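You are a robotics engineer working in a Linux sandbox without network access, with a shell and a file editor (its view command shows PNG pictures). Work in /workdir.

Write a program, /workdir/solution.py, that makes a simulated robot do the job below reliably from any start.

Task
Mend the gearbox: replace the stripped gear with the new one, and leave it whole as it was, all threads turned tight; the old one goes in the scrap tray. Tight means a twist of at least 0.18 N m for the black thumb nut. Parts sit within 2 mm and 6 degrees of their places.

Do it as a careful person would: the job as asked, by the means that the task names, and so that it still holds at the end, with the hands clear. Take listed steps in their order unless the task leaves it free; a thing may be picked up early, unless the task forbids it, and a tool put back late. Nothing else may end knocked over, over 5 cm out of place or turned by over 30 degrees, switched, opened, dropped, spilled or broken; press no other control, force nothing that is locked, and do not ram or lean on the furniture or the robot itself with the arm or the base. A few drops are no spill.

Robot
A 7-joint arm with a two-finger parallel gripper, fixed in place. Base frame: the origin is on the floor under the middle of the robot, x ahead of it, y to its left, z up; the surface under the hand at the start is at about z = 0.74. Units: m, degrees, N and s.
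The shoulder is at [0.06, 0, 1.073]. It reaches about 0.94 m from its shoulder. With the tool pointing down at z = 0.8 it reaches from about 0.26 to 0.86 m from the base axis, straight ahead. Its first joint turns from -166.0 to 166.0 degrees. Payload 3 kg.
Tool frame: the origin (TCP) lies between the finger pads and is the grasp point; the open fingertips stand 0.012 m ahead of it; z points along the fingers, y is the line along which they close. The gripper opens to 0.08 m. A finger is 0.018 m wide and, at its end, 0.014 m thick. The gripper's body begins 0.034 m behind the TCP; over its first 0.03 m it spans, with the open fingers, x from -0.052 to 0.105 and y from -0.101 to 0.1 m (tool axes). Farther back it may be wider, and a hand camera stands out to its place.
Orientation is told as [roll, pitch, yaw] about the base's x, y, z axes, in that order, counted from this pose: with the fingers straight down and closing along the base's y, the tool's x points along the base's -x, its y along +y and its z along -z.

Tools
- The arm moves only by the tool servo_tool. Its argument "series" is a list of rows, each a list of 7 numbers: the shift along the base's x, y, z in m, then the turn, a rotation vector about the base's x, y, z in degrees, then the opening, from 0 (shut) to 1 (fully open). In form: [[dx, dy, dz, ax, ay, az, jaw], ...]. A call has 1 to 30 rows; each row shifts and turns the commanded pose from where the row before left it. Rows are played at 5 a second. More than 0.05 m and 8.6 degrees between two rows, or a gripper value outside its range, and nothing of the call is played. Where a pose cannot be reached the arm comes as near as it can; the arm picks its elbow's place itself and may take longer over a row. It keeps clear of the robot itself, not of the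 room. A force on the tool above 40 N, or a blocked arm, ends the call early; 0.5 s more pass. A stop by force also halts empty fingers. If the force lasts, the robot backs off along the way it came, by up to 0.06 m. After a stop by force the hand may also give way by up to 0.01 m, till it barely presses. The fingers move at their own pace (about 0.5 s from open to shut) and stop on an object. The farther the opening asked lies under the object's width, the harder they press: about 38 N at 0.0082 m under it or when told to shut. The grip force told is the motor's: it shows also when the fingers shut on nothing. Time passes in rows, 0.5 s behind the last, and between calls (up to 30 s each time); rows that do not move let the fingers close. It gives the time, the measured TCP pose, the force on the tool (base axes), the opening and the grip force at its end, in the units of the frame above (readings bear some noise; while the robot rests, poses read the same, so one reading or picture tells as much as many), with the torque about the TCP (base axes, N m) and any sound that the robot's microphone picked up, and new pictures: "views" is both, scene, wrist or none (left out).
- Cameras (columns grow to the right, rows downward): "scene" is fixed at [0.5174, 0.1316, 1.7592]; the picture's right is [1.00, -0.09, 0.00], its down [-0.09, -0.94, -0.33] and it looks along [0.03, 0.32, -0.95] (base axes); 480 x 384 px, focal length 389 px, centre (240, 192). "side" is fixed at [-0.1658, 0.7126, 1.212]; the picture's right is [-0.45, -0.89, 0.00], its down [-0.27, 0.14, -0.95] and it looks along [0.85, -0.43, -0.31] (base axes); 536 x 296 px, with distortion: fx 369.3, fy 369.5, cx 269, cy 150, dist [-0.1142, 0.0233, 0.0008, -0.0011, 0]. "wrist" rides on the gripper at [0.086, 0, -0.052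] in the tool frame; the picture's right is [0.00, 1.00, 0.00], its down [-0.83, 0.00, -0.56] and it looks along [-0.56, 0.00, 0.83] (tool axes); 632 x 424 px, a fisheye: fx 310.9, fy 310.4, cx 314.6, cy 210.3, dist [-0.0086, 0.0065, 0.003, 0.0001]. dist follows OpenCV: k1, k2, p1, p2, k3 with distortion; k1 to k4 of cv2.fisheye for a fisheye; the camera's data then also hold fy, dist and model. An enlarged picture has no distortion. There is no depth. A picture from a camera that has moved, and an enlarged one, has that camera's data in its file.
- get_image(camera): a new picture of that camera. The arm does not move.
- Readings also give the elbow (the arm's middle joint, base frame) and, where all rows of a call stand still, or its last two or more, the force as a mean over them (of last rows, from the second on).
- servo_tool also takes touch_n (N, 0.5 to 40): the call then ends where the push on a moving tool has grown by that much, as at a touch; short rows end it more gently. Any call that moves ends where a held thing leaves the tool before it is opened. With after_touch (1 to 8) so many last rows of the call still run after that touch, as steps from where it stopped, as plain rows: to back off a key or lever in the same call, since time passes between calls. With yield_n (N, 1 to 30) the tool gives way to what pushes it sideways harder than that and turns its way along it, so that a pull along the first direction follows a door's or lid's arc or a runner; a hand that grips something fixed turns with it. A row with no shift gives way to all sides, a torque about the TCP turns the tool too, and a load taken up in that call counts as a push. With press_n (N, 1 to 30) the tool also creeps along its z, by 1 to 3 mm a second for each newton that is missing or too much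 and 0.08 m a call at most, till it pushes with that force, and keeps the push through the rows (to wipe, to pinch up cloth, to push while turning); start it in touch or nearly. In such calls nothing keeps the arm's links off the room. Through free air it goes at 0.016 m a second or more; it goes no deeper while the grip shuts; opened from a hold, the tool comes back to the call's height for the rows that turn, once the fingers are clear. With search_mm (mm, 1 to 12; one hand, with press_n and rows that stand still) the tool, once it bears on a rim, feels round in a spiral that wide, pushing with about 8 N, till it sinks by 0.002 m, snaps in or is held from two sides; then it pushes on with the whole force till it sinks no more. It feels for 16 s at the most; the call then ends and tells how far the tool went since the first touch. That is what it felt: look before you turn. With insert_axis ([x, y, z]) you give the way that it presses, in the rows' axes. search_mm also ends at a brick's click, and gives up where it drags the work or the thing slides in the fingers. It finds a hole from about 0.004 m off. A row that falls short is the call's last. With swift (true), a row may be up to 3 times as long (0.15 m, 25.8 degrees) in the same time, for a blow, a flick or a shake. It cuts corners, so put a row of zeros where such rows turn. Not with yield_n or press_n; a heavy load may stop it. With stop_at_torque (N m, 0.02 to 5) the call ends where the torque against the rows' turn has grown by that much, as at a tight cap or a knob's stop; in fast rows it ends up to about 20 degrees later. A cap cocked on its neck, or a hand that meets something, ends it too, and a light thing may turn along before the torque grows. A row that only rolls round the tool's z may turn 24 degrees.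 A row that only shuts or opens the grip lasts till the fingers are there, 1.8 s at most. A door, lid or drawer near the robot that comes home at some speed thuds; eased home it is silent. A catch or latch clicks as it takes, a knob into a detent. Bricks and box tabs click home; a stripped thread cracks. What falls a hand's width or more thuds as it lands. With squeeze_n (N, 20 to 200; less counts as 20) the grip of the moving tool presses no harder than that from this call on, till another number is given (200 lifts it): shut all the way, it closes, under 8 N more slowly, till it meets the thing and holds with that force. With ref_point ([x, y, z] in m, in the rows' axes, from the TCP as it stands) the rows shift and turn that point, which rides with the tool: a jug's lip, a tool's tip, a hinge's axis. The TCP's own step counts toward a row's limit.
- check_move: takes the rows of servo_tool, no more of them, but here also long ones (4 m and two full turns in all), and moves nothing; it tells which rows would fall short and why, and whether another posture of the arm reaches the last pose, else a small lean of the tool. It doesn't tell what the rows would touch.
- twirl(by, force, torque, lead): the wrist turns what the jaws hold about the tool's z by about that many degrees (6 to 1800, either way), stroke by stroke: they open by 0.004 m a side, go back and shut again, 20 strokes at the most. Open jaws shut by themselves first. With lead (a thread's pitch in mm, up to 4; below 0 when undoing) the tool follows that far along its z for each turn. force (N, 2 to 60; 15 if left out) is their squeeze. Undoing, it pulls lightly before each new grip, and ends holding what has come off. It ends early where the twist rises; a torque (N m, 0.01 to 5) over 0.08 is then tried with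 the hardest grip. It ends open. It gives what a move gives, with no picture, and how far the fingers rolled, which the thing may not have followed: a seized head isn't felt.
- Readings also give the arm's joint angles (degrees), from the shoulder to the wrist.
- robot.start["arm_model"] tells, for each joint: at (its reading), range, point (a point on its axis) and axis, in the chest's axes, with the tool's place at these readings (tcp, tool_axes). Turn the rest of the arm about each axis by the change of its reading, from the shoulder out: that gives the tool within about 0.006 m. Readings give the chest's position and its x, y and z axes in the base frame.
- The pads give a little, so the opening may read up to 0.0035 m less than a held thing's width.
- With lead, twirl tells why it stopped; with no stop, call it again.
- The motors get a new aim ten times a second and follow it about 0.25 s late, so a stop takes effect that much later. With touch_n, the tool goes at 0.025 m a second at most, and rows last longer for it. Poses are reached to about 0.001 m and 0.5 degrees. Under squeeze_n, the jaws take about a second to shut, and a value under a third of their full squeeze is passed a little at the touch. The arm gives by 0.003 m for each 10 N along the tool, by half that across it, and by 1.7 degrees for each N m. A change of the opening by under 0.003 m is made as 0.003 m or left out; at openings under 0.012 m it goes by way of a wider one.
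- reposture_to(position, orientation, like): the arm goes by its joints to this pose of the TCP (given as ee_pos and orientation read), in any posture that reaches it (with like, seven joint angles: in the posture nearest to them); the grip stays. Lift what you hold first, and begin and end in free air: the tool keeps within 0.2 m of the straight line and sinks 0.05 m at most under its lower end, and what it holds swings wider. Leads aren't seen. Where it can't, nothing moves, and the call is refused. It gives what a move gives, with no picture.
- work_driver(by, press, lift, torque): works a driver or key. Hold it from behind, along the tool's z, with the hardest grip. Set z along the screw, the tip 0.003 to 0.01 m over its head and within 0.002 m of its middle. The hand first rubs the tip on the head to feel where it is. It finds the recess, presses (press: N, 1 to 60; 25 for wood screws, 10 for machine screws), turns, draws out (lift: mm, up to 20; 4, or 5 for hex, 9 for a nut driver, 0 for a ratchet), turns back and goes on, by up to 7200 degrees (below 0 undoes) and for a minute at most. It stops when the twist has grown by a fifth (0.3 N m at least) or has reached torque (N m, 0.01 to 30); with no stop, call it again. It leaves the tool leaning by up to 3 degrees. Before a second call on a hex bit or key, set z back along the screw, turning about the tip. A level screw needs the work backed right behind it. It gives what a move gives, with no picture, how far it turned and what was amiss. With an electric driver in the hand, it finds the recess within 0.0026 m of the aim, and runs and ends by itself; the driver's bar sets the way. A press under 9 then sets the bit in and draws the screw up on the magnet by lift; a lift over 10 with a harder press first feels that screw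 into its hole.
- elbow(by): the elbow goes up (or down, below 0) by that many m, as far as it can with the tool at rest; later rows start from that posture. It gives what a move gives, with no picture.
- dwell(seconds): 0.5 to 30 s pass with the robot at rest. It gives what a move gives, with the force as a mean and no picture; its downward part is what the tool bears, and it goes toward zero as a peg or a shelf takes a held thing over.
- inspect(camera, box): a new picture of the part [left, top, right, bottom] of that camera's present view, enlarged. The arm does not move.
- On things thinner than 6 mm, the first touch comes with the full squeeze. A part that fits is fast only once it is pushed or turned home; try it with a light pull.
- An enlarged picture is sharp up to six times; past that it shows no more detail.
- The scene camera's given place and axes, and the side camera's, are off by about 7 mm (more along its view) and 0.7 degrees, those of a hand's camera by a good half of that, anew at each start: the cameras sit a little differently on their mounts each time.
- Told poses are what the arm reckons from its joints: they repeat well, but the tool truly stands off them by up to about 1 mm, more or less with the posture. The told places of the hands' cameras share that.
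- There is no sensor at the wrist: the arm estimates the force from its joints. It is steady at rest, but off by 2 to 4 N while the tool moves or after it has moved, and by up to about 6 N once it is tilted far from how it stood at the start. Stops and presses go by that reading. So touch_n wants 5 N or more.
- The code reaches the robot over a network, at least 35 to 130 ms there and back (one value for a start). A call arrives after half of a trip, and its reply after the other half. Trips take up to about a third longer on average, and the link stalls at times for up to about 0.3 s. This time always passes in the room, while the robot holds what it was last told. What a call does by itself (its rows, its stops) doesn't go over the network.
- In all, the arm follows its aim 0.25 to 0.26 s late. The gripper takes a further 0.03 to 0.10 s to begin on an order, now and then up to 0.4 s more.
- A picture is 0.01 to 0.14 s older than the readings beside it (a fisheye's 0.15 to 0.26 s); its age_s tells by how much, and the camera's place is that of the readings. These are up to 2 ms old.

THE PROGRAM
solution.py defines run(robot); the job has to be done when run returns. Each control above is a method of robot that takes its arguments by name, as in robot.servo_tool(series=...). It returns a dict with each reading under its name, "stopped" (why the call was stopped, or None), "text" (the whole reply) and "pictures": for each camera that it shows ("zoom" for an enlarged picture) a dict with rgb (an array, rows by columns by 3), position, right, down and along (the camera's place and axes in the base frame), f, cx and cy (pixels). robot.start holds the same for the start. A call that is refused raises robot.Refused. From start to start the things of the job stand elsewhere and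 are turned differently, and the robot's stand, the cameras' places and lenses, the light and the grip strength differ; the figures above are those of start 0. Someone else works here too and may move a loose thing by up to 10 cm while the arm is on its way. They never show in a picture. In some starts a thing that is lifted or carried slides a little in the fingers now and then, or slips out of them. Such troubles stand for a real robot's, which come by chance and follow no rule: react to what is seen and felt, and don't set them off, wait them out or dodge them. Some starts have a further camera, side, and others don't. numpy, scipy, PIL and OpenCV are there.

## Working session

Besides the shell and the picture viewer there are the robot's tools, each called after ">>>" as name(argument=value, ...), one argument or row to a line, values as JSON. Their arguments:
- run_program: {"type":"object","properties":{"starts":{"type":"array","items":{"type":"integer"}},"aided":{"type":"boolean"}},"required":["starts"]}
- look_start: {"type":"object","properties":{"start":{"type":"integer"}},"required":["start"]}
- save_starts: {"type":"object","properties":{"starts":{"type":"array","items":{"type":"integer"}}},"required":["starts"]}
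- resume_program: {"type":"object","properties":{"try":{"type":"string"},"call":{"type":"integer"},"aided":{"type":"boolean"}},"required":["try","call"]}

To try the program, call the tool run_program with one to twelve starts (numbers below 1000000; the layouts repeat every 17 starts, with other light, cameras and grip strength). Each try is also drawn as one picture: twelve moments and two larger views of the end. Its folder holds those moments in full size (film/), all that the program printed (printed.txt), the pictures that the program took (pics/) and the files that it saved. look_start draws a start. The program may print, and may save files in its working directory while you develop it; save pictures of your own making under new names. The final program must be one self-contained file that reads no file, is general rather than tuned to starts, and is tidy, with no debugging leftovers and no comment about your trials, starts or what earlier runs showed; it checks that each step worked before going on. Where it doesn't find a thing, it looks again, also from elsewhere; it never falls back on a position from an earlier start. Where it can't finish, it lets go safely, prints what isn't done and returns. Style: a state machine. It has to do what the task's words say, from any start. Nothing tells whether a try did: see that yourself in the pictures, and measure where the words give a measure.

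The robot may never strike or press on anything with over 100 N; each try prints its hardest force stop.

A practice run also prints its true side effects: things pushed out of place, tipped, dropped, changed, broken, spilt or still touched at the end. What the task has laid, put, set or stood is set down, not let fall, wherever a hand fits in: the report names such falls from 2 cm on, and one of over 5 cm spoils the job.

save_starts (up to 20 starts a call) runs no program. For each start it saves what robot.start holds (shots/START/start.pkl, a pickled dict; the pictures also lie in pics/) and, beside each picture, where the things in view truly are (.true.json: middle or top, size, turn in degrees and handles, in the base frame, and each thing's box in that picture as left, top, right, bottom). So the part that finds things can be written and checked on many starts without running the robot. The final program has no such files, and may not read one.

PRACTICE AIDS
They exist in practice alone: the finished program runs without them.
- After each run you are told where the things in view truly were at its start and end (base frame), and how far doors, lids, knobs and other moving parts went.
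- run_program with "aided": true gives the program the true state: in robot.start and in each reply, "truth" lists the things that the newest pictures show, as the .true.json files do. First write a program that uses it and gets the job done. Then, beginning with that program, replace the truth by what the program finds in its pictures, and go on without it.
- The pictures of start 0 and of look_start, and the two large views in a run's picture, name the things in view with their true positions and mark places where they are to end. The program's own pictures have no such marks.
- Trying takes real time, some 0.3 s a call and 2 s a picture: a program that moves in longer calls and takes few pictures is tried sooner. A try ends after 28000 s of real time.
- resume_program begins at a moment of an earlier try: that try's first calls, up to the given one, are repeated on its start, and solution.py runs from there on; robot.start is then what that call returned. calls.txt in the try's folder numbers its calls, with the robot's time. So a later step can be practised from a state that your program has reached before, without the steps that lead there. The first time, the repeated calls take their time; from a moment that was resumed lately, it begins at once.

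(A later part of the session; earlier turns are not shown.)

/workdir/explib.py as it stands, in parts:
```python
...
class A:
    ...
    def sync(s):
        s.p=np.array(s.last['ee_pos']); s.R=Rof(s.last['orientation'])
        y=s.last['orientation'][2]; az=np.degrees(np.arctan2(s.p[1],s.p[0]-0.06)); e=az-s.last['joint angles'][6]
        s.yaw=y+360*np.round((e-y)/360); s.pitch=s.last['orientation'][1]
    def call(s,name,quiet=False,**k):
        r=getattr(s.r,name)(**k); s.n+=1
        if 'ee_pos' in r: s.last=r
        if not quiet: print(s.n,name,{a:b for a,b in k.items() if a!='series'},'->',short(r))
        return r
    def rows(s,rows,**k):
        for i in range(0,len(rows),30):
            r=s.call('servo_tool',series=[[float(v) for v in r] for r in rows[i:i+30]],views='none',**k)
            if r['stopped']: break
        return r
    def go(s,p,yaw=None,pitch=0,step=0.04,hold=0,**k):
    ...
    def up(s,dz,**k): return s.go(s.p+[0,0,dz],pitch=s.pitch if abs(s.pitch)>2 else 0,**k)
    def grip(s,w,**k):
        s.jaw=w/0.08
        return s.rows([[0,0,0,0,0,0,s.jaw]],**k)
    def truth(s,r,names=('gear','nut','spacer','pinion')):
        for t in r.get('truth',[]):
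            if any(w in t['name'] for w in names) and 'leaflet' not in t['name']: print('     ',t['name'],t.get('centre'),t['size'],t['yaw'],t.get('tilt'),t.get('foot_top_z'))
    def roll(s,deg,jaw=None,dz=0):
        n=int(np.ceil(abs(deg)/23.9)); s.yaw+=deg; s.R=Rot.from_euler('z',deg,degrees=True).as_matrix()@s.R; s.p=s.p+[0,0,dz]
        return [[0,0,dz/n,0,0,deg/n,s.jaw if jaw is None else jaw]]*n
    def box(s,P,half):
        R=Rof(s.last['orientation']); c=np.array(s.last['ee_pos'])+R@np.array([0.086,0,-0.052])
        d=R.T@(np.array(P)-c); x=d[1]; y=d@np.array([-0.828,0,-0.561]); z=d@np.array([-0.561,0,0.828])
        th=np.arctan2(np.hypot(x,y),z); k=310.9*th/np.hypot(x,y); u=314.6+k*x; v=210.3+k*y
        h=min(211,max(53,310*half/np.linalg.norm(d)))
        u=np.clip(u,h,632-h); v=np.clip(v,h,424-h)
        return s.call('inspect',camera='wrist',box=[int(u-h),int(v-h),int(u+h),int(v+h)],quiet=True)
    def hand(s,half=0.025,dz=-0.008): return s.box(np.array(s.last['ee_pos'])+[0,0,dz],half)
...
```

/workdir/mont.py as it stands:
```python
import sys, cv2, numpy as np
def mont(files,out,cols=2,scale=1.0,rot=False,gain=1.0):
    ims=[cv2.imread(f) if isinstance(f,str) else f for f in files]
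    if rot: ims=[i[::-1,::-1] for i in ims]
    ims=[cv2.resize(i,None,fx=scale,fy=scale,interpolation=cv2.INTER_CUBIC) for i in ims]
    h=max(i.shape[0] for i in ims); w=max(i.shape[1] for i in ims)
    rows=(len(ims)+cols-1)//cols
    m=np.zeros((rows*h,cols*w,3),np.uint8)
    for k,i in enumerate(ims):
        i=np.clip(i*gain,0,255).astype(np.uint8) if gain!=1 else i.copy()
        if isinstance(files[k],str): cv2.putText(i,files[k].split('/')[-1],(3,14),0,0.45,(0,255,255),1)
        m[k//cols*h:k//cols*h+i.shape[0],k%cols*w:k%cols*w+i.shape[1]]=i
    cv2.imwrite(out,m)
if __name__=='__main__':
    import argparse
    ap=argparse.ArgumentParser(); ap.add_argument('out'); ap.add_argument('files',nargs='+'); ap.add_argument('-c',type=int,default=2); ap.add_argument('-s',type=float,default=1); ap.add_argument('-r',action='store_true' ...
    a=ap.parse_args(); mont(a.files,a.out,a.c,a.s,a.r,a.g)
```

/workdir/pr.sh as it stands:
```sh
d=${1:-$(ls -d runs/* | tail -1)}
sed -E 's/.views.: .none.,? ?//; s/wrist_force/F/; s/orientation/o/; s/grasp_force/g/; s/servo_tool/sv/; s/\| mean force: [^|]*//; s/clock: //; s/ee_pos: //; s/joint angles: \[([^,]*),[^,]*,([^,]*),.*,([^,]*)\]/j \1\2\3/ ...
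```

View /workdir/tmp/a.png

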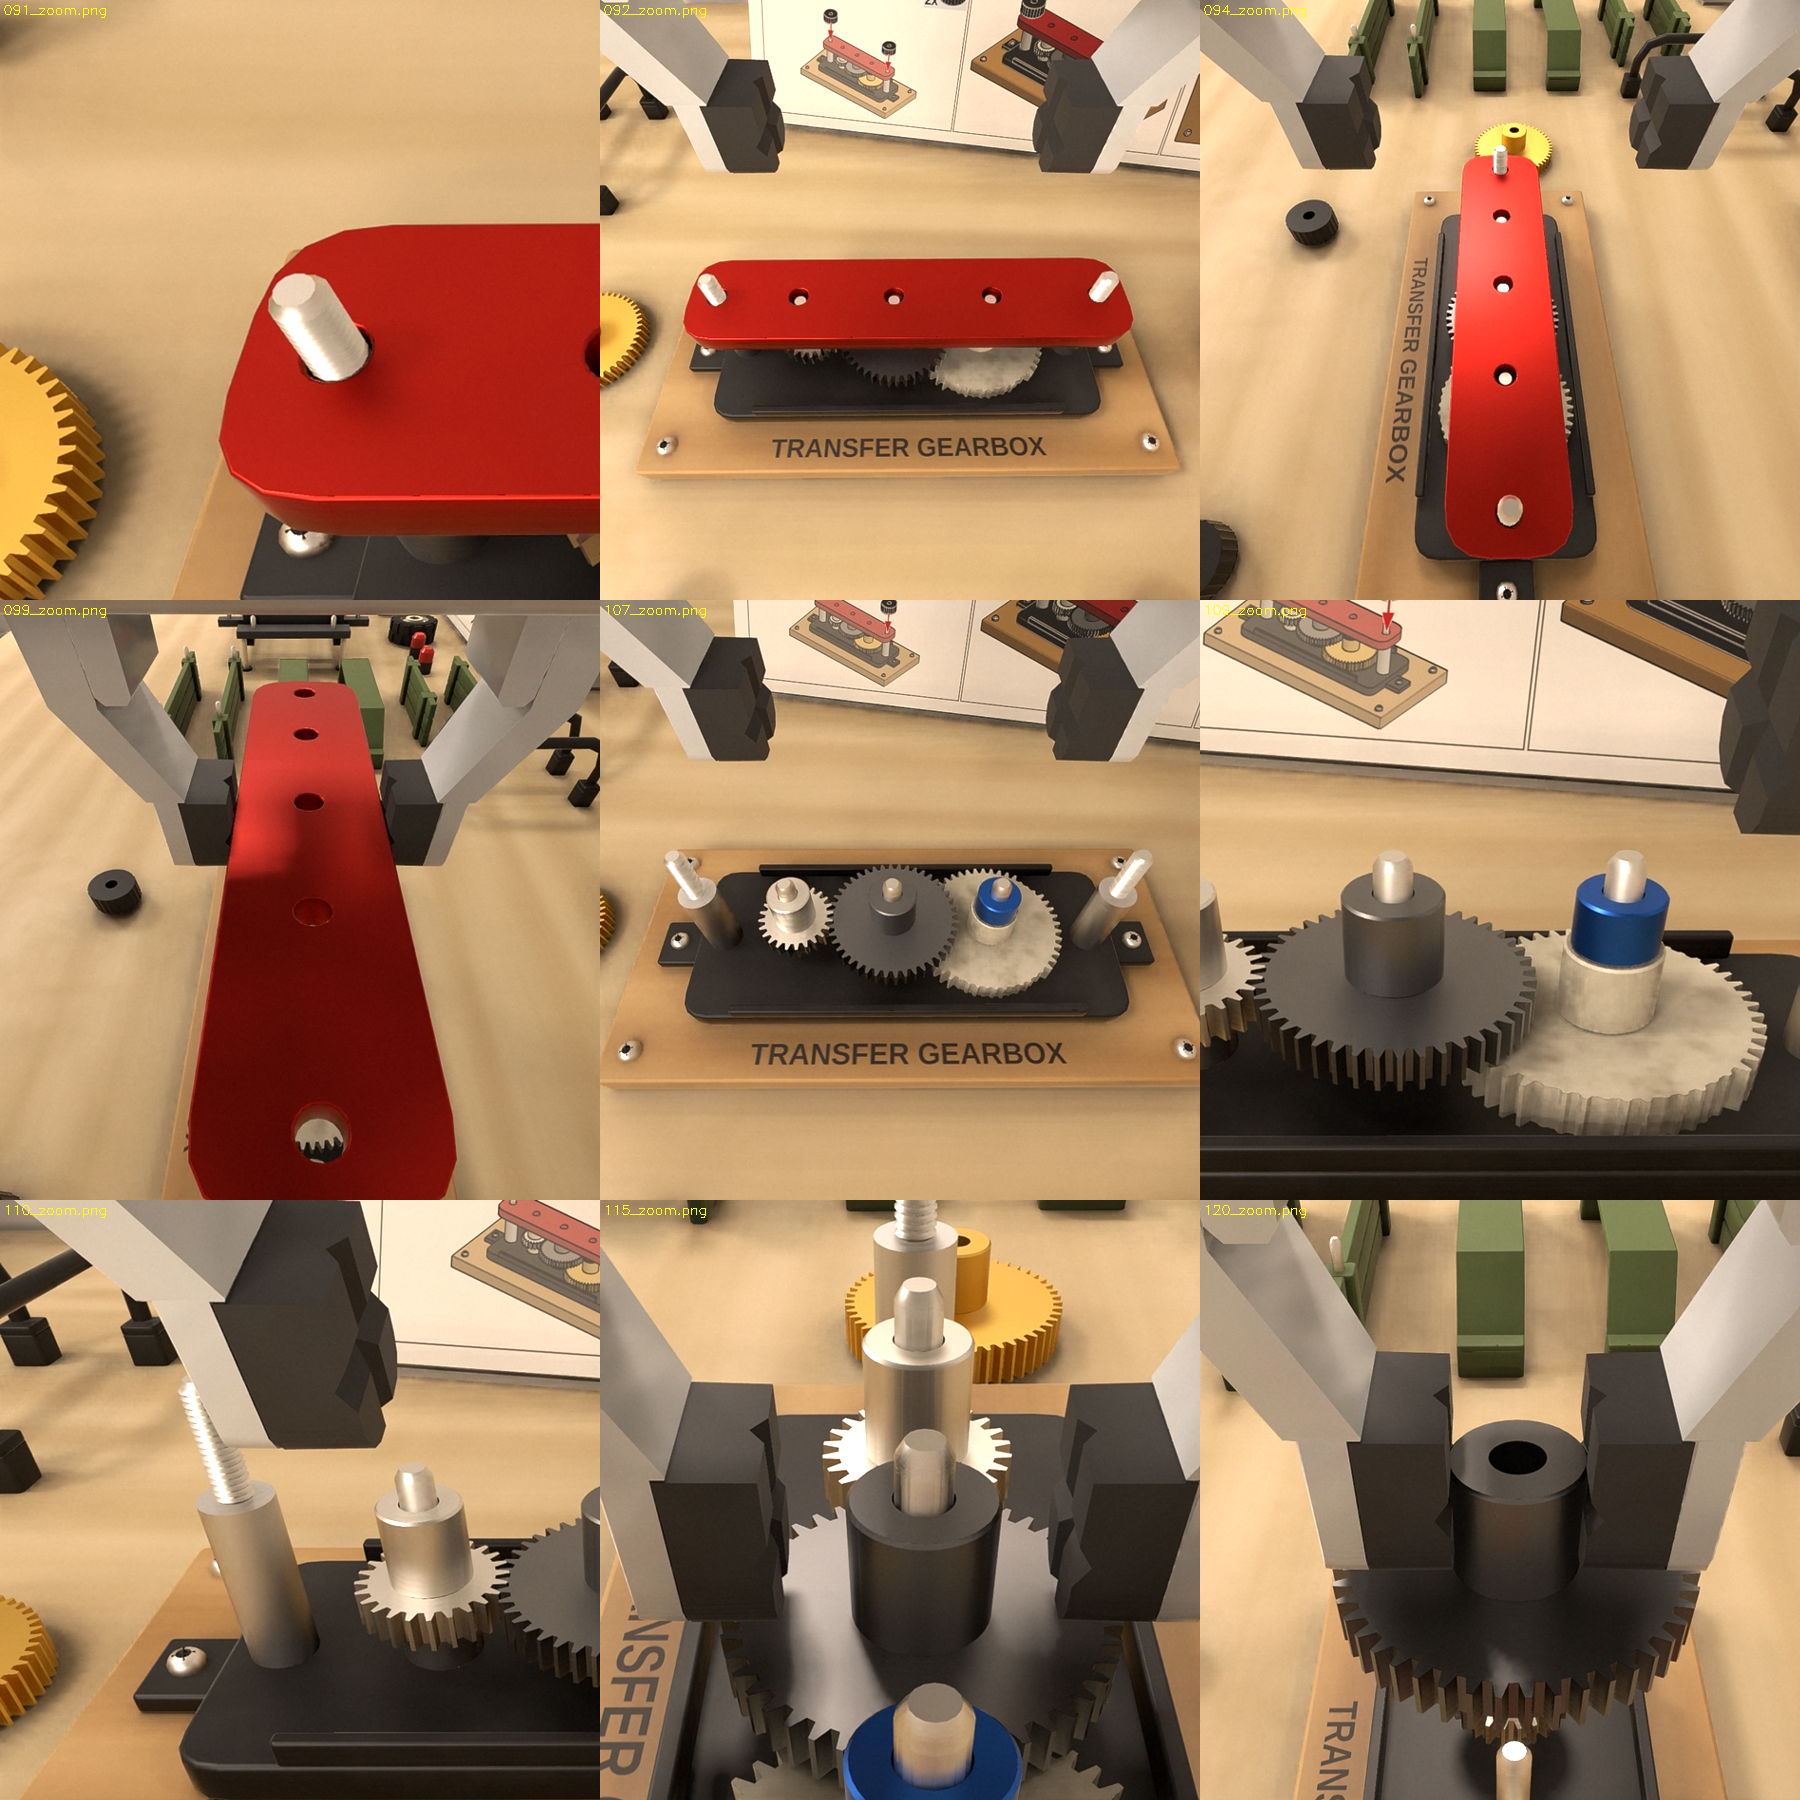

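View /workdir/tmp/b.png

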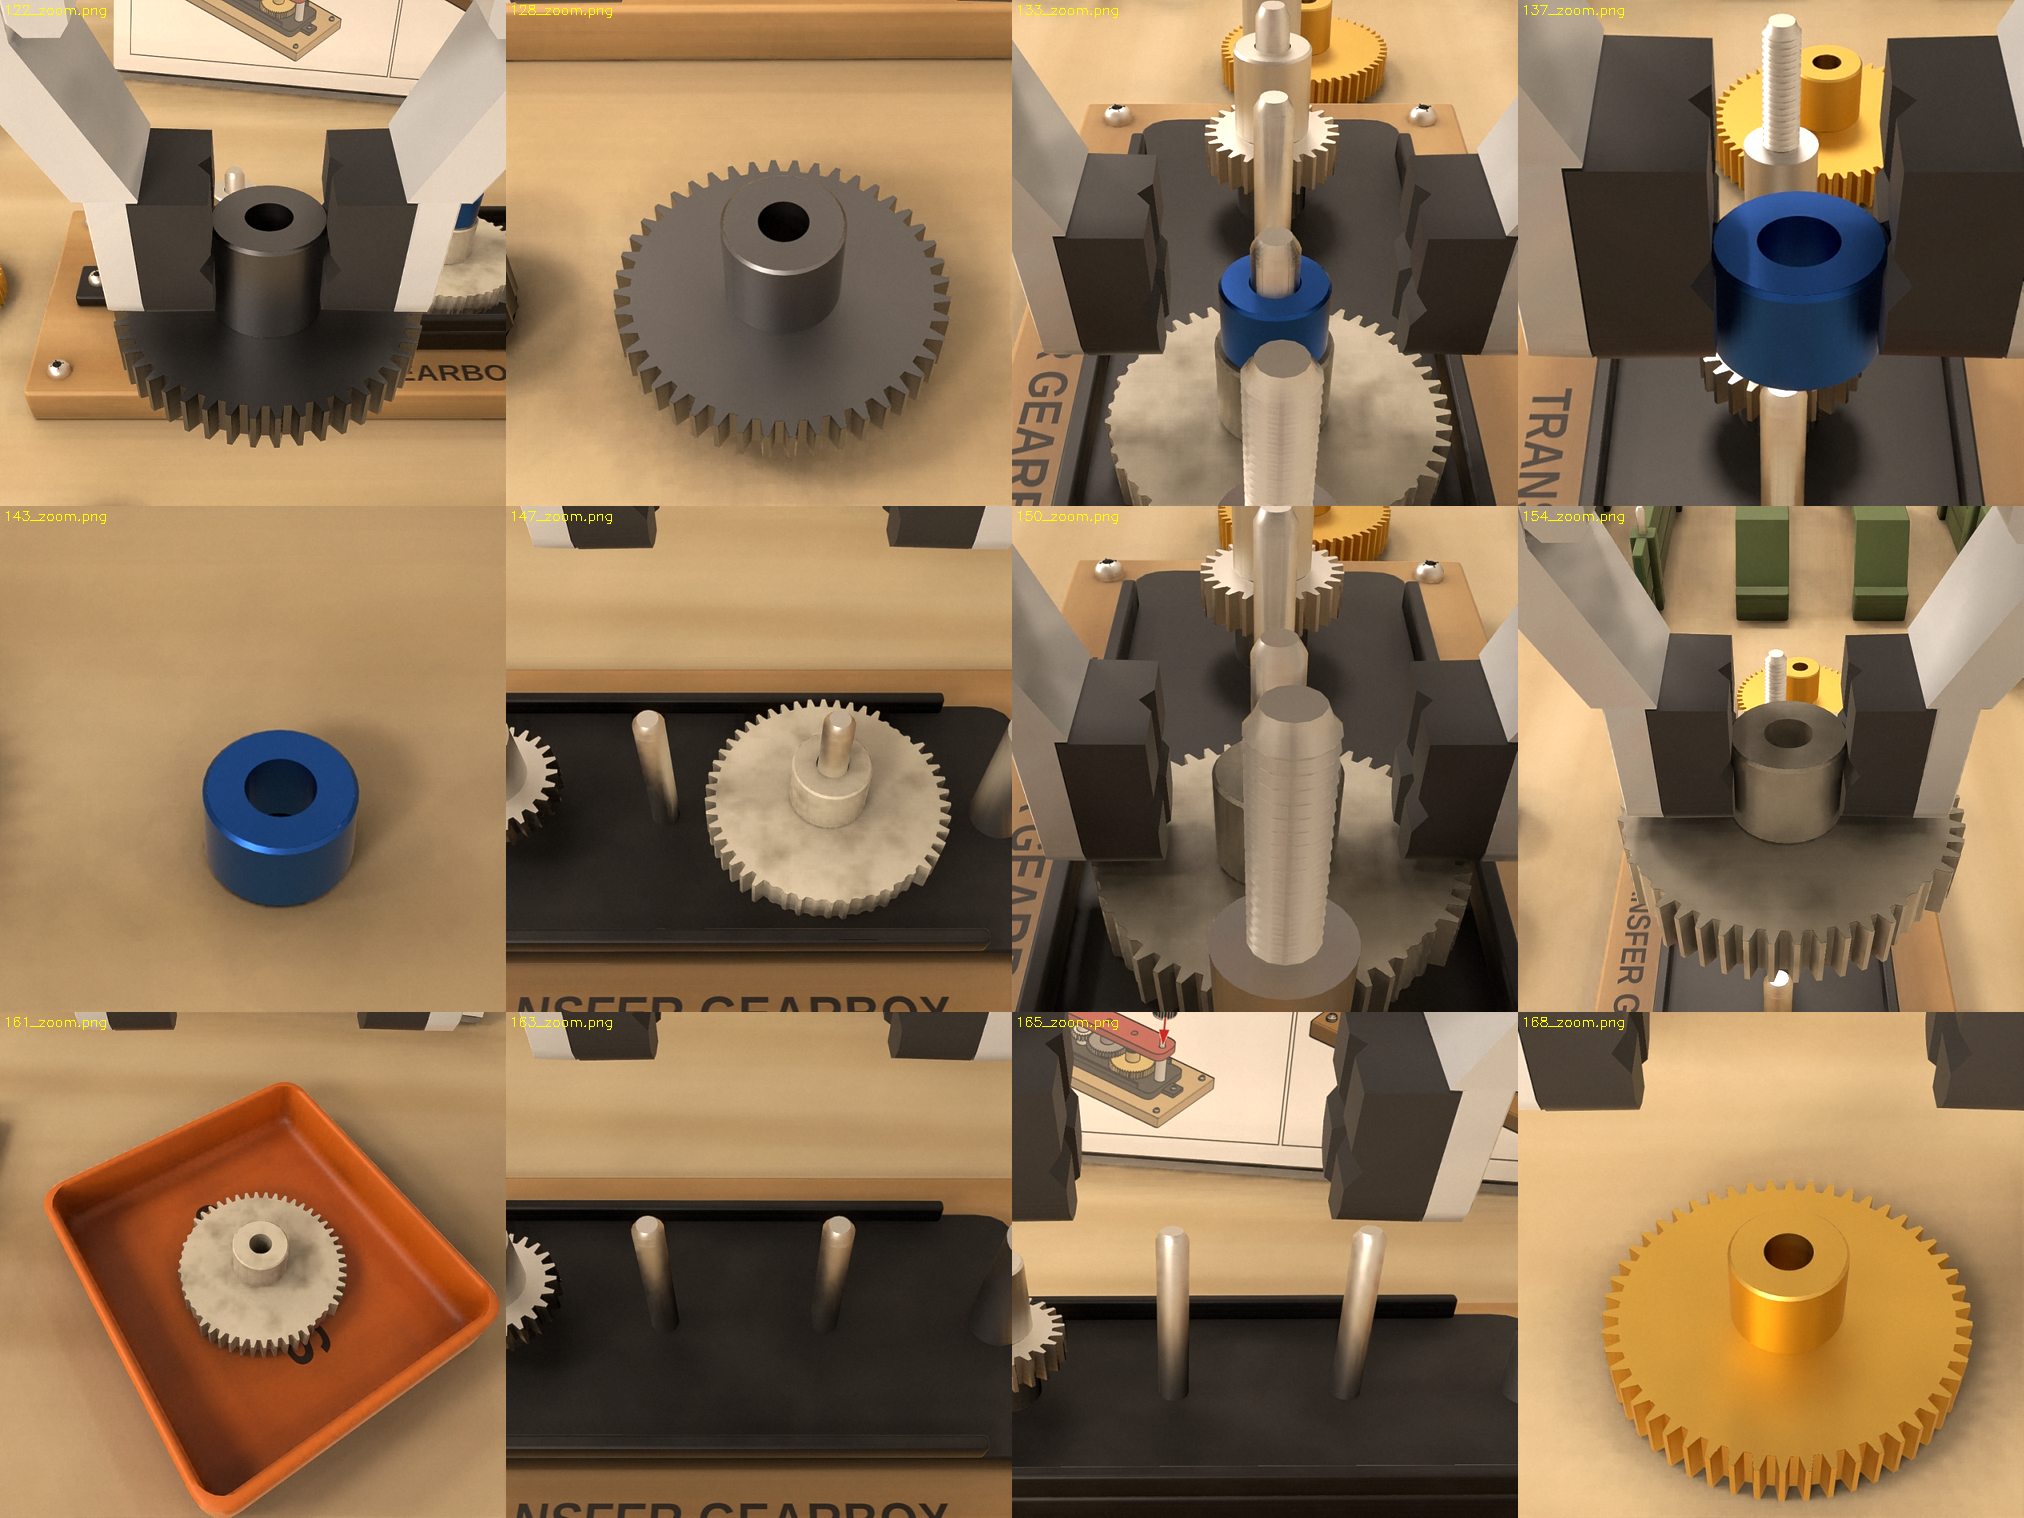

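```bash
cd /workdir
tail -1 runs/007_start8/calls.txt; cat > e1.py <<'EOF'
def run(robot):
    a=A(robot)
    def pick(p,yaw,w,sq):
        a.go([p[0],p[1],0.83],yaw); a.grip(w); a.go([p[0],p[1],p[2]],step=0.02); a.grip(0,squeeze_n=sq); a.go([p[0],p[1],0.85])
    def fine(p):
        a.go(p,hold=1)
        for i in range(2):
            e=np.array(p)-a.last['ee_pos']; e[2]=0
            if np.linalg.norm(e)<0.0002: break
            a.go(a.p+e,hold=1)
    pick([0.651,0.14,0.762],0,0.03,30)
    a.go([0.64,-0.0415,0.85],90); fine([0.64,-0.0415+0.001,0.822]); a.truth(a.hand(0.03,-0.015),['new'])
    for i in range(4): a.up(-0.003)
    a.up(-0.032,step=0.004,touch_n=8); a.truth(a.hand(0.03,-0.015),['new']); a.grip(0.03); a.up(0.07)
    pick([0.5297,-0.0403,0.7535],0,0.03,20)
    a.go([0.64,-0.0415,0.85],90); fine([0.641,-0.0415,0.812]); a.hand(0.02,-0.01)
    for i in range(3): a.up(-0.003)
    a.up(-0.015,step=0.004,touch_n=8); a.grip(0.03); a.up(0.06)
    pick([0.529,0.019,0.7703],0,0.03,30)
    a.go([0.64,-0.007,0.85],90); fine([0.64,-0.007,0.83]); a.truth(a.hand(0.03,-0.015),['double'])
    r=a.up(-0.045,step=0.004,touch_n=8); a.truth(a.hand(0.03,-0.015),['double','new','pinion'])
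    for i in range(3):
        r=a.rows(a.roll(4)+a.roll(4)+a.roll(4)+a.roll(4),press_n=8); a.sync()
        a.truth(a.call('get_image',camera='wrist',quiet=True),['double','new','pinion'])
    a.grip(0.03); a.up(0.06); a.go([0.60,-0.012,0.84],0,-15,hold=1); a.truth(a.box([0.64,-0.015,0.78],0.055))
EOF
cat explib.py e1.py > solution.py
```

```text
143 337.7 s inspect
```

>>> resume_program(
  try="007_start8",
  call=143,
  aided=true,
)

```text
start 8: the program ran to its end; ended at 406 s after 57 calls; force stops 0; side effects: none; picture: runs/008_start8/film.png
truly, at the start (base frame, m): new gear middle [0.651, 0.14, 0.75], turned -170.0 degrees; double gear middle [0.64, -0.007, 0.774], turned -90.0 degrees; input pinion middle [0.64, 0.027, 0.774], turned -90.0 degrees; gearbox top plate middle [0.64, -0.012, 0.794], turned -90.0 degrees; black thumb nut middle [0.64, 0.056, 0.805], turned -90.0 degrees; black thumb nut middle [0.64, -0.08, 0.805], turned -90.0 degrees; stripped gear middle [0.64, -0.042, 0.77], turned -90.0 degrees; scrap tray top [0.625, -0.22, 0.744], turned 33.0 degrees; long side board middle [0.535, 0.298, 0.761], turned -90.0 degrees
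truly, at the end (base frame, m): new gear middle [0.64, -0.043, 0.77], turned -90.0 degrees; shaft collar middle [0.64, -0.042, 0.784], turned -90.0 degrees; double gear middle [0.64, -0.007, 0.774], turned -43.0 degrees; input pinion middle [0.64, 0.027, 0.774], turned -90.0 degrees; gearbox top plate middle [0.46, -0.013, 0.744], turned -90.0 degrees; black thumb nut middle [0.533, 0.071, 0.747], turned -43.0 degrees; black thumb nut middle [0.531, -0.09, 0.747], turned -104.0 degrees; stripped gear middle [0.625, -0.22, 0.754], turned -180.0 degrees; scrap tray top [0.625, -0.22, 0.744], turned 33.0 degrees; scrap tray middle [0.625, -0.22, 0.751], turned 33.0 degrees; canopy hoop middle [0.795, 0.172, 0.763], turned -90.0 degrees; gearbox leaflet middle [0.883, -0.131, 0.873], turned -101.0 degrees; canopy hoop middle [0.795, 0.216, 0.763], turned -90.0 degrees; long side board middle [0.579, 0.298, 0.761], turned -90.0 degrees; mudguard middle [0.635, 0.303, 0.756], turned -90.0 degrees; long side board middle [0.535, 0.298, 0.761], turned -90.0 degrees
iews': 'none', 'press_n': 8} -> clock: 397.0 | ee_pos: [0.6398, -0.0071, 0.789] | orientation: [-0.1, 0.0, 121.9] | wrist_force: [-1.1, 2.9, 6.4] | moment: [-0.35, 0.3, -0.12] | opening: 0.015 | grasp_force: 25.3 | joint angles: [-49.7, 48.1, 48.9, 115.6, -55.1, 43.1, -87.8]
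      new gear [0.64, -0.043, 0.77] [0.049, 0.047, 0.02] -90.0 0 [0.76, 0.78]
      double gear [0.64, -0.007, 0.775] [0.043, 0.042, 0.029] -59.0 0 [0.76, 0.789]
      input pinion [0.64, 0.027, 0.774] [0.023, 0.022, 0.029] -90.0 0 [0.76, 0.789]
52 servo_tool {'views': 'none', 'press_n': 8} -> clock: 398.4 | ee_pos: [0.6397, -0.007, 0.7889] | orientation: [0.0, 0.2, 137.8] | wrist_force: [-1.4, 1.5, 4.4] | moment: [-0.1, 0.17, 0.0] | opening: 0.015 | grasp_force: 25.4 | joint angles: [-51.0, 49.3, 50.4, 115.5, -57.1, 44.2, -102.6]
      new gear [0.64, -0.043, 0.77] [0.049, 0.047, 0.02] -90.0 0 [0.76, 0.78]
      double gear [0.64, -0.007, 0.775] [0.043, 0.042, 0.029] -43.0 0 [0.76, 0.789]
      input pinion [0.64, 0.027, 0.774] [0.023, 0.022, 0.029] -90.0 0 [0.76, 0.789]
54 servo_tool {'views': 'none'} -> clock: 400.2 | ee_pos: [0.6397, -0.0072, 0.7889] | orientation: [0.0, 0.2, 137.8] | wrist_force: [1.3, 1.3, -0.7] | moment: [-0.12, 0.23, -0.04] | opening: 0.0299 | grasp_force: 0.0 | joint angles: [-51.0, 49.2, 50.4, 115.5, -57.1, 44.2, -102.6]
55 servo_tool {'views': 'none'} -> clock: 401.2 | ee_pos: [0.6393, -0.0072, 0.8463] | orientation: [0.1, -0.1, 137.9] | wrist_force: [1.3, 2.8, 1.5] | moment: [-0.18, 0.08, -0.12] | opening: 0.0299 | grasp_force: 0.0 | joint angles: [-55.4, 43.3, 56.7, 117.4, -50.5, 48.1, -106.3]
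56 servo_tool {'views': 'none'} -> clock: 405.5 | ee_pos: [0.6002, -0.0124, 0.8376] | orientation: [-0.1, -15.3, -0.1] | wrist_force: [0.1, 1.9, 0.9] | moment: [-0.07, -0.03, 0.08] | opening: 0.0299 | grasp_force: 0.1 | joint angles: [-26.1, 21.8, 19.5, 137.0, -34.7, 8.6, 25.0]
      new gear [0.64, -0.043, 0.77] [0.049, 0.047, 0.02] -90.0 0 [0.76, 0.78]
      double gear [0.64, -0.007, 0.774] [0.043, 0.042, 0.029] -43.0 0 [0.76, 0.789]
      input pinion [0.64, 0.027, 0.774] [0.023, 0.022, 0.029] -90.0 0 [0.76, 0.789]
      gearbox top plate [0.46, -0.013, 0.744] [0.156, 0.034, 0.008] -90.0 0 [0.74, 0.748]
      black thumb nut [0.533, 0.071, 0.747] [0.026, 0.026, 0.014] -43.0 0 [0.74, 0.754]
      black thumb nut [0.531, -0.09, 0.747] [0.026, 0.026, 0.014] -104.0 0 [0.74, 0.754]
      stripped gear [0.625, -0.22, 0.754] [0.049, 0.047, 0.02] -180.0 0 [0.744, 0.764]
```

```bash
cd /workdir; sh pr.sh | sed -E 's/ j -?[0-9. -]*//' | awk 'NR>5' ; P=$(ls -d runs/* | tail -1)/pics; python3 mont.py tmp/a.png $P/*_zoom.png -c 3 -r -s 0.8 -g 1.3
```

```text
7 sv {} -> 347.3 [0.64,-0.0404,0.8497] o: [-0.1,0.1,89.6] F: [0.6,2.6,-1.5] M: [-0.04,0.01,-0.17] w: 0.015 g: 25.2
8 sv {} -> 348.4 [0.6402,-0.0401,0.8218] o: [0.0,0.4,90.2] F: [1.5,3.6,0.4] M: [-0.22,0.28,-0.09] w: 0.015 g: 25.4
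9 sv {} -> 349.3 [0.6399,-0.0407,0.8225] o: [0.0,0.4,90.2] F: [1.3,4.0,0.9] M: [-0.26,0.11,-0.15] w: 0.015 g: 24.6
10 sv {} -> 350.3 [0.6399,-0.0406,0.8223] o: [0.0,0.4,90.2] F: [1.2,3.7,0.9] M: [-0.26,0.11,-0.16] w: 0.015 g: 25.1
      new gear [0.64,-0.044,0.804] [0.049,0.047,0.02] -89.0 3 [0.792,0.815]
12 sv {} -> 351.1 [0.6402,-0.0403,0.8185] o: [0.0,0.3,90.2] F: [1.3,4.2,0.0] M: [-0.17,0.07,0.01] w: 0.015 g: 24.8
13 sv {} -> 351.8 [0.6399,-0.0401,0.816] o: [0.0,0.4,90.2] F: [1.5,3.1,2.0] M: [-0.13,0.15,0.0] w: 0.015 g: 24.9
14 sv {} -> 352.6 [0.6399,-0.0399,0.813] o: [-0.1,0.3,90.3] F: [0.9,5.8,2.7] M: [-0.22,0.03,-0.08] w: 0.015 g: 24.3
15 sv {} -> 353.3 [0.6397,-0.0398,0.811] o: [-0.1,0.4,90.3] F: [0.8,5.9,3.1] M: [-0.25,0.11,-0.09] w: 0.015 g: 25.1
16 sv {'touch_n': 8} -> 355.4 [0.6399,-0.0394,0.7886] o: [0.0,0.4,90.2] F: [1.5,2.2,0.4] M: [0.04,0.32,0.01] w: 0.015 g: 24.7stopped in row 8: touch
      new gear [0.64,-0.043,0.77] [0.049,0.047,0.02] -90.0 0 [0.76,0.78]
18 sv {} -> 356.4 [0.6396,-0.0403,0.7885] o: [-0.1,0.4,90.2] F: [1.9,1.1,0.2] M: [-0.01,0.38,-0.06] w: 0.0299 g: 0.1
19 sv {} -> 357.4 [0.639,-0.0407,0.8589] o: [-0.2,-0.1,90.2] F: [2.1,2.7,0.8] M: [-0.28,0.2,-0.11] w: 0.0299 g: 0.0
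20 sv {} -> 360.3 [0.5293,-0.0417,0.83] o: [-0.1,-0.5,-0.3] F: [-0.9,2.0,1.5] M: [0.03,-0.08,-0.17] w: 0.0299 g: 0.1
21 sv {} -> 361.1 [0.5295,-0.0417,0.83] o: [-0.1,-0.5,-0.1] F: [-0.9,1.9,1.6] M: [0.05,-0.08,-0.19] w: 0.0299 g: 0.0
22 sv {} -> 362.4 [0.5291,-0.0417,0.7532] o: [0.0,-0.3,0.0] F: [-0.6,3.0,0.3] M: [-0.21,-0.02,-0.03] w: 0.0299 g: 0.0
23 sv {'squeeze_n': 20} -> 364.2 [0.5292,-0.0419,0.7533] o: [0.0,-0.3,0.0] F: [-0.5,2.9,0.2] M: [-0.19,-0.03,-0.04] w: 0.0129 g: 19.9
24 sv {} -> 365.3 [0.5292,-0.0423,0.8503] o: [0.0,-0.3,-0.1] F: [0.4,2.8,0.4] M: [-0.12,0.12,-0.14] w: 0.0129 g: 19.7
25 sv {} -> 368.2 [0.6404,-0.0422,0.85] o: [-0.2,-0.1,89.6] F: [0.3,3.1,2.5] M: [-0.39,0.1,0.02] w: 0.0129 g: 20.2
26 sv {} -> 369.2 [0.6411,-0.0432,0.812] o: [-0.1,-0.2,89.9] F: [0.3,2.9,0.5] M: [-0.07,0.08,-0.15] w: 0.0129 g: 20.3
27 sv {} -> 370.2 [0.6406,-0.041,0.8119] o: [-0.1,-0.2,89.9] F: [1.3,2.9,0.7] M: [-0.13,0.17,-0.17] w: 0.0129 g: 20.6
28 sv {} -> 371.1 [0.6415,-0.0413,0.8117] o: [-0.1,-0.2,89.9] F: [1.0,2.9,0.7] M: [-0.25,0.12,-0.08] w: 0.0129 g: 19.6
30 sv {} -> 371.9 [0.6416,-0.0412,0.8089] o: [-0.1,-0.2,89.9] F: [1.8,3.4,0.5] M: [-0.2,0.27,0.01] w: 0.0129 g: 19.9
31 sv {} -> 372.7 [0.641,-0.0421,0.8068] o: [0.0,-0.2,89.9] F: [1.1,3.7,2.8] M: [-0.19,0.2,-0.06] w: 0.0129 g: 20.4
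32 sv {} -> 373.6 [0.6401,-0.0417,0.802] o: [0.1,-0.2,89.9] F: [-1.0,4.5,0.8] M: [-0.13,0.17,0.08] w: 0.0129 g: 20.2
33 sv {'touch_n': 8} -> 375.2 [0.6401,-0.0419,0.7925] o: [0.0,-0.2,89.9] F: [-4.7,4.5,2.6] M: [-0.29,-0.07,0.05] w: 0.0129 g: 20.6stopped in row 4: touch
34 sv {} -> 376.6 [0.6402,-0.0419,0.7925] o: [-0.1,-0.2,89.9] F: [-0.2,3.7,0.9] M: [-0.29,-0.08,0.06] w: 0.0299 g: 0.0
35 sv {} -> 377.5 [0.6409,-0.0419,0.8516] o: [0.0,-0.2,89.9] F: [0.5,3.4,2.0] M: [-0.15,0.08,-0.06] w: 0.0299 g: 0.0
36 sv {} -> 380.5 [0.5294,0.0202,0.8297] o: [0.0,-0.1,-0.1] F: [-1.7,1.7,2.1] M: [-0.12,-0.23,-0.07] w: 0.0299 g: 0.1
37 sv {} -> 381.2 [0.5302,0.0197,0.8297] o: [0.0,-0.1,-0.1] F: [-1.0,1.8,2.1] M: [-0.12,-0.11,-0.04] w: 0.0299 g: 0.0
38 sv {} -> 382.4 [0.53,0.0191,0.7694] o: [0.0,0.0,-0.1] F: [0.9,2.1,1.5] M: [-0.18,0.06,0.01] w: 0.0299 g: 0.0
39 sv {'squeeze_n': 30} -> 384.2 [0.5298,0.0192,0.7695] o: [0.0,-0.1,-0.1] F: [0.4,2.2,1.4] M: [-0.18,0.0,0.01] w: 0.015 g: 25.6
40 sv {} -> 385.2 [0.5293,0.0189,0.849] o: [0.0,0.0,-0.1] F: [1.3,2.6,0.3] M: [-0.16,0.15,-0.23] w: 0.015 g: 25.2
41 sv {} -> 388.2 [0.6401,-0.0069,0.8494] o: [-0.1,0.2,89.7] F: [0.9,2.2,0.4] M: [-0.15,0.14,-0.1] w: 0.015 g: 25.5
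42 sv {} -> 389.1 [0.6396,-0.0068,0.8295] o: [0.0,0.1,89.6] F: [0.1,2.2,-0.5] M: [-0.11,-0.03,-0.04] w: 0.015 g: 25.6
43 sv {} -> 390.1 [0.6407,-0.0068,0.8289] o: [0.0,0.1,89.6] F: [-0.9,2.3,-0.4] M: [-0.2,-0.07,0.0] w: 0.015 g: 25.1
44 sv {} -> 391.0 [0.6397,-0.0072,0.8291] o: [0.0,0.1,89.6] F: [0.6,3.1,-0.7] M: [-0.33,0.1,-0.09] w: 0.015 g: 24.7
      double gear [0.64,-0.008,0.814] [0.043,0.042,0.029] -91.0 0 [0.8,0.829]
46 sv {'touch_n': 8} -> 394.2 [0.6399,-0.0071,0.7892] o: [0.0,0.1,90.1] F: [1.3,2.2,1.2] M: [-0.15,0.15,0.01] w: 0.015 g: 25.3stopped in row 12: touch
      new gear [0.64,-0.043,0.77] [0.049,0.047,0.02] -90.0 0 [0.76,0.78]
      double gear [0.64,-0.007,0.775] [0.043,0.042,0.029] -90.0 0 [0.76,0.789]
      input pinion [0.64,0.027,0.774] [0.023,0.022,0.029] -90.0 0 [0.76,0.789]
48 sv {'press_n': 8} -> 395.6 [0.64,-0.0069,0.789] o: [-0.1,0.2,105.8] F: [-1.2,3.3,8.6] M: [-0.31,0.24,-0.17] w: 0.015 g: 25.2
      new gear [0.64,-0.043,0.77] [0.049,0.047,0.02] -90.0 0 [0.76,0.78]
      double gear [0.64,-0.007,0.775] [0.043,0.042,0.029] -75.0 0 [0.76,0.789]
      input pinion [0.64,0.027,0.774] [0.023,0.022,0.029] -90.0 0 [0.76,0.789]
50 sv {'press_n': 8} -> 397.0 [0.6398,-0.0071,0.789] o: [-0.1,0.0,121.9] F: [-1.1,2.9,6.4] M: [-0.35,0.3,-0.12] w: 0.015 g: 25.3
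      new gear [0.64,-0.043,0.77] [0.049,0.047,0.02] -90.0 0 [0.76,0.78]
      double gear [0.64,-0.007,0.775] [0.043,0.042,0.029] -59.0 0 [0.76,0.789]
      input pinion [0.64,0.027,0.774] [0.023,0.022,0.029] -90.0 0 [0.76,0.789]
52 sv {'press_n': 8} -> 398.4 [0.6397,-0.007,0.7889] o: [0.0,0.2,137.8] F: [-1.4,1.5,4.4] M: [-0.1,0.17,0.0] w: 0.015 g: 25.4
      new gear [0.64,-0.043,0.77] [0.049,0.047,0.02] -90.0 0 [0.76,0.78]
      double gear [0.64,-0.007,0.775] [0.043,0.042,0.029] -43.0 0 [0.76,0.789]
      input pinion [0.64,0.027,0.774] [0.023,0.022,0.029] -90.0 0 [0.76,0.789]
54 sv {} -> 400.2 [0.6397,-0.0072,0.7889] o: [0.0,0.2,137.8] F: [1.3,1.3,-0.7] M: [-0.12,0.23,-0.04] w: 0.0299 g: 0.0
55 sv {} -> 401.2 [0.6393,-0.0072,0.8463] o: [0.1,-0.1,137.9] F: [1.3,2.8,1.5] M: [-0.18,0.08,-0.12] w: 0.0299 g: 0.0
56 sv {} -> 405.5 [0.6002,-0.0124,0.8376] o: [-0.1,-15.3,-0.1] F: [0.1,1.9,0.9] M: [-0.07,-0.03,0.08] w: 0.0299 g: 0.1
      new gear [0.64,-0.043,0.77] [0.049,0.047,0.02] -90.0 0 [0.76,0.78]
      double gear [0.64,-0.007,0.774] [0.043,0.042,0.029] -43.0 0 [0.76,0.789]
      input pinion [0.64,0.027,0.774] [0.023,0.022,0.029] -90.0 0 [0.76,0.789]
      gearbox top plate [0.46,-0.013,0.744] [0.156,0.034,0.008] -90.0 0 [0.74,0.748]
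      black thumb nut [0.533,0.071,0.747] [0.026,0.026,0.014] -43.0 0 [0.74,0.754]
      black thumb nut [0.531,-0.09,0.747] [0.026,0.026,0.014] -104.0 0 [0.74,0.754]
      stripped gear [0.625,-0.22,0.754] [0.049,0.047,0.02] -180.0 0 [0.744,0.764]
```

```bash
cd /workdir
tail -1 runs/008_start8/calls.txt; cat > e1.py <<'EOF'
def run(robot):
    a=A(robot)
    def pick(p,yaw,w,sq):
        a.go([p[0],p[1],0.85],yaw,quiet=True); a.grip(w,quiet=True); a.go([p[0],p[1],p[2]],step=0.02); a.grip(0,squeeze_n=sq); a.go([p[0],p[1],0.85],quiet=True)
    def fine(p):
        a.go(p,hold=1,quiet=True)
        for i in range(1):
            e=np.array(p)-a.last['ee_pos']; e[2]=0
            if np.linalg.norm(e)<0.0002: break
            a.go(a.p+e,hold=1)
    pick([0.46,-0.0125,0.7521],90,0.06,60)
    a.go([0.64,-0.012,0.85],90); fine([0.64,-0.012,0.825]); a.truth(a.hand(0.06),['plate'])
    a.up(-0.03,step=0.004,touch_n=8); a.truth(a.hand(0.06),['plate']); a.grip(0.05); a.up(0.06)
    pick([0.533,0.071,0.755],0,0.04,40)
    a.go([0.64,0.056,0.85],150); fine([0.64,0.056,0.83]); a.truth(a.hand(0.025),['nut'])
    a.up(-0.016,step=0.003,touch_n=6); a.truth(a.hand(0.025),['nut'])
    for k in range(13):
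        r=a.rows([[0,0,0,0,0,0,0.0]]+a.roll(-210,0.0,-0.00058),squeeze_n=40,stop_at_torque=0.15)
        if k in (0,1,2,9,10,11) or r['stopped']: a.truth(a.call('get_image',camera='wrist',quiet=True),['nut'])
        if r['stopped']: a.sync(); break
        r=a.rows([[0,0,0,0,0,0,0.45]]+a.roll(210,0.45),quiet=True)
    a.call('dwell',seconds=0.5)
    a.jaw=0
    for k in range(10): a.rows(a.roll(-2)+[[0]*7]*2,squeeze_n=200)
    a.truth(a.call('get_image',camera='wrist',quiet=True),['nut'])
EOF
cat explib.py e1.py > solution.py
```

```text
200 405.6 s inspect
```

>>> resume_program(
  try="008_start8",
  call=200,
  aided=true,
)

```text
start 8: the program ran to its end; ended at 453 s after 39 calls; force stops 1, the hardest at 75 N; side effects: gear nut is still touched; picture: runs/009_start8/film.png
truly, at the start (base frame, m): new gear middle [0.651, 0.14, 0.75], turned -170.0 degrees; double gear middle [0.64, -0.007, 0.774], turned -90.0 degrees; input pinion middle [0.64, 0.027, 0.774], turned -90.0 degrees; gearbox top plate middle [0.64, -0.012, 0.794], turned -90.0 degrees; black thumb nut middle [0.64, 0.056, 0.805], turned -90.0 degrees; black thumb nut middle [0.64, -0.08, 0.805], turned -90.0 degrees; stripped gear middle [0.64, -0.042, 0.77], turned -90.0 degrees; scrap tray top [0.625, -0.22, 0.744], turned 33.0 degrees; long side board middle [0.535, 0.298, 0.761], turned -90.0 degrees
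truly, at the end (base frame, m): new gear middle [0.64, -0.043, 0.77], turned -90.0 degrees; shaft collar middle [0.64, -0.042, 0.784], turned -90.0 degrees; double gear middle [0.64, -0.007, 0.774], turned -43.0 degrees; input pinion middle [0.64, 0.027, 0.774], turned -90.0 degrees; gearbox top plate middle [0.64, -0.012, 0.794], turned -90.0 degrees; black thumb nut middle [0.64, 0.056, 0.811], turned 24.0 degrees; black thumb nut middle [0.531, -0.09, 0.747], turned -104.0 degrees; stripped gear middle [0.625, -0.22, 0.754], turned -180.0 degrees; scrap tray top [0.625, -0.22, 0.744], turned 33.0 degrees; canopy hoop middle [0.795, 0.172, 0.763], turned -90.0 degrees; canopy hoop middle [0.795, 0.216, 0.763], turned -90.0 degrees; mudguard middle [0.635, 0.303, 0.756], turned -90.0 degrees; long side board middle [0.579, 0.298, 0.761], turned -90.0 degrees; mudguard middle [0.693, 0.303, 0.756], turned -90.0 degrees; long side board middle [0.535, 0.298, 0.761], turned -90.0 degrees; short end board middle [0.747, 0.313, 0.756], turned 0.0 degrees
'none', 'squeeze_n': 200} -> clock: 446.0 | ee_pos: [0.64, 0.0557, 0.8182] | orientation: [-0.2, -0.1, 79.3] | wrist_force: [0.7, 3.5, 0.7] | moment: [-0.29, 0.15, -0.06] | opening: 0.0245 | grasp_force: 42.3 | joint angles: [-37.1, 38.7, 42.4, 117.5, -41.6, 39.4, -46.6] | stops so far: 1, the hardest at 75 N
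33 servo_tool {'views': 'none', 'squeeze_n': 200} -> clock: 447.1 | ee_pos: [0.64, 0.0557, 0.8182] | orientation: [-0.2, -0.1, 77.5] | wrist_force: [1.6, 4.0, 1.5] | moment: [-0.28, 0.22, -0.05] | opening: 0.0245 | grasp_force: 42.7 | joint angles: [-36.8, 38.6, 42.1, 117.6, -41.2, 39.3, -45.0] | stops so far: 1, the hardest at 75 N
34 servo_tool {'views': 'none', 'squeeze_n': 200} -> clock: 448.2 | ee_pos: [0.64, 0.0557, 0.8182] | orientation: [-0.2, -0.1, 75.3] | wrist_force: [2.3, 4.3, 1.2] | moment: [-0.3, 0.26, 0.09] | opening: 0.0245 | grasp_force: 41.6 | joint angles: [-36.4, 38.3, 41.7, 117.6, -40.8, 39.1, -43.0] | stops so far: 1, the hardest at 75 N
35 servo_tool {'views': 'none', 'squeeze_n': 200} -> clock: 449.4 | ee_pos: [0.6401, 0.0557, 0.8182] | orientation: [-0.2, -0.1, 73.4] | wrist_force: [2.3, 4.0, 1.0] | moment: [-0.35, 0.33, 0.06] | opening: 0.0245 | grasp_force: 42.4 | joint angles: [-36.1, 38.2, 41.3, 117.6, -40.5, 38.9, -41.4] | stops so far: 1, the hardest at 75 N
36 servo_tool {'views': 'none', 'squeeze_n': 200} -> clock: 450.5 | ee_pos: [0.6401, 0.0557, 0.8182] | orientation: [-0.2, -0.1, 71.3] | wrist_force: [2.3, 3.5, 0.3] | moment: [-0.35, 0.26, 0.08] | opening: 0.0245 | grasp_force: 42.1 | joint angles: [-35.7, 38.0, 40.9, 117.7, -40.0, 38.7, -39.5] | stops so far: 1, the hardest at 75 N
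37 servo_tool {'views': 'none', 'squeeze_n': 200} -> clock: 451.7 | ee_pos: [0.6401, 0.0557, 0.8182] | orientation: [-0.2, -0.1, 69.4] | wrist_force: [2.8, 3.9, -0.3] | moment: [-0.32, 0.39, 0.05] | opening: 0.0245 | grasp_force: 42.1 | joint angles: [-35.4, 37.8, 40.6, 117.7, -39.7, 38.6, -37.9] | stops so far: 1, the hardest at 75 N
38 servo_tool {'views': 'none', 'squeeze_n': 200} -> clock: 452.8 | ee_pos: [0.6401, 0.0557, 0.8182] | orientation: [-0.2, -0.1, 67.2] | wrist_force: [2.2, 4.2, 0.0] | moment: [-0.36, 0.22, 0.03] | opening: 0.0245 | grasp_force: 42.0 | joint angles: [-35.0, 37.6, 40.2, 117.8, -39.3, 38.4, -35.9] | stops so far: 1, the hardest at 75 N
      black thumb nut [0.64, 0.056, 0.811] [0.026, 0.026, 0.014] 24.0 0 [0.804, 0.818]
      black thumb nut [0.531, -0.09, 0.747] [0.026, 0.026, 0.014] -104.0 0 [0.74, 0.754]
```

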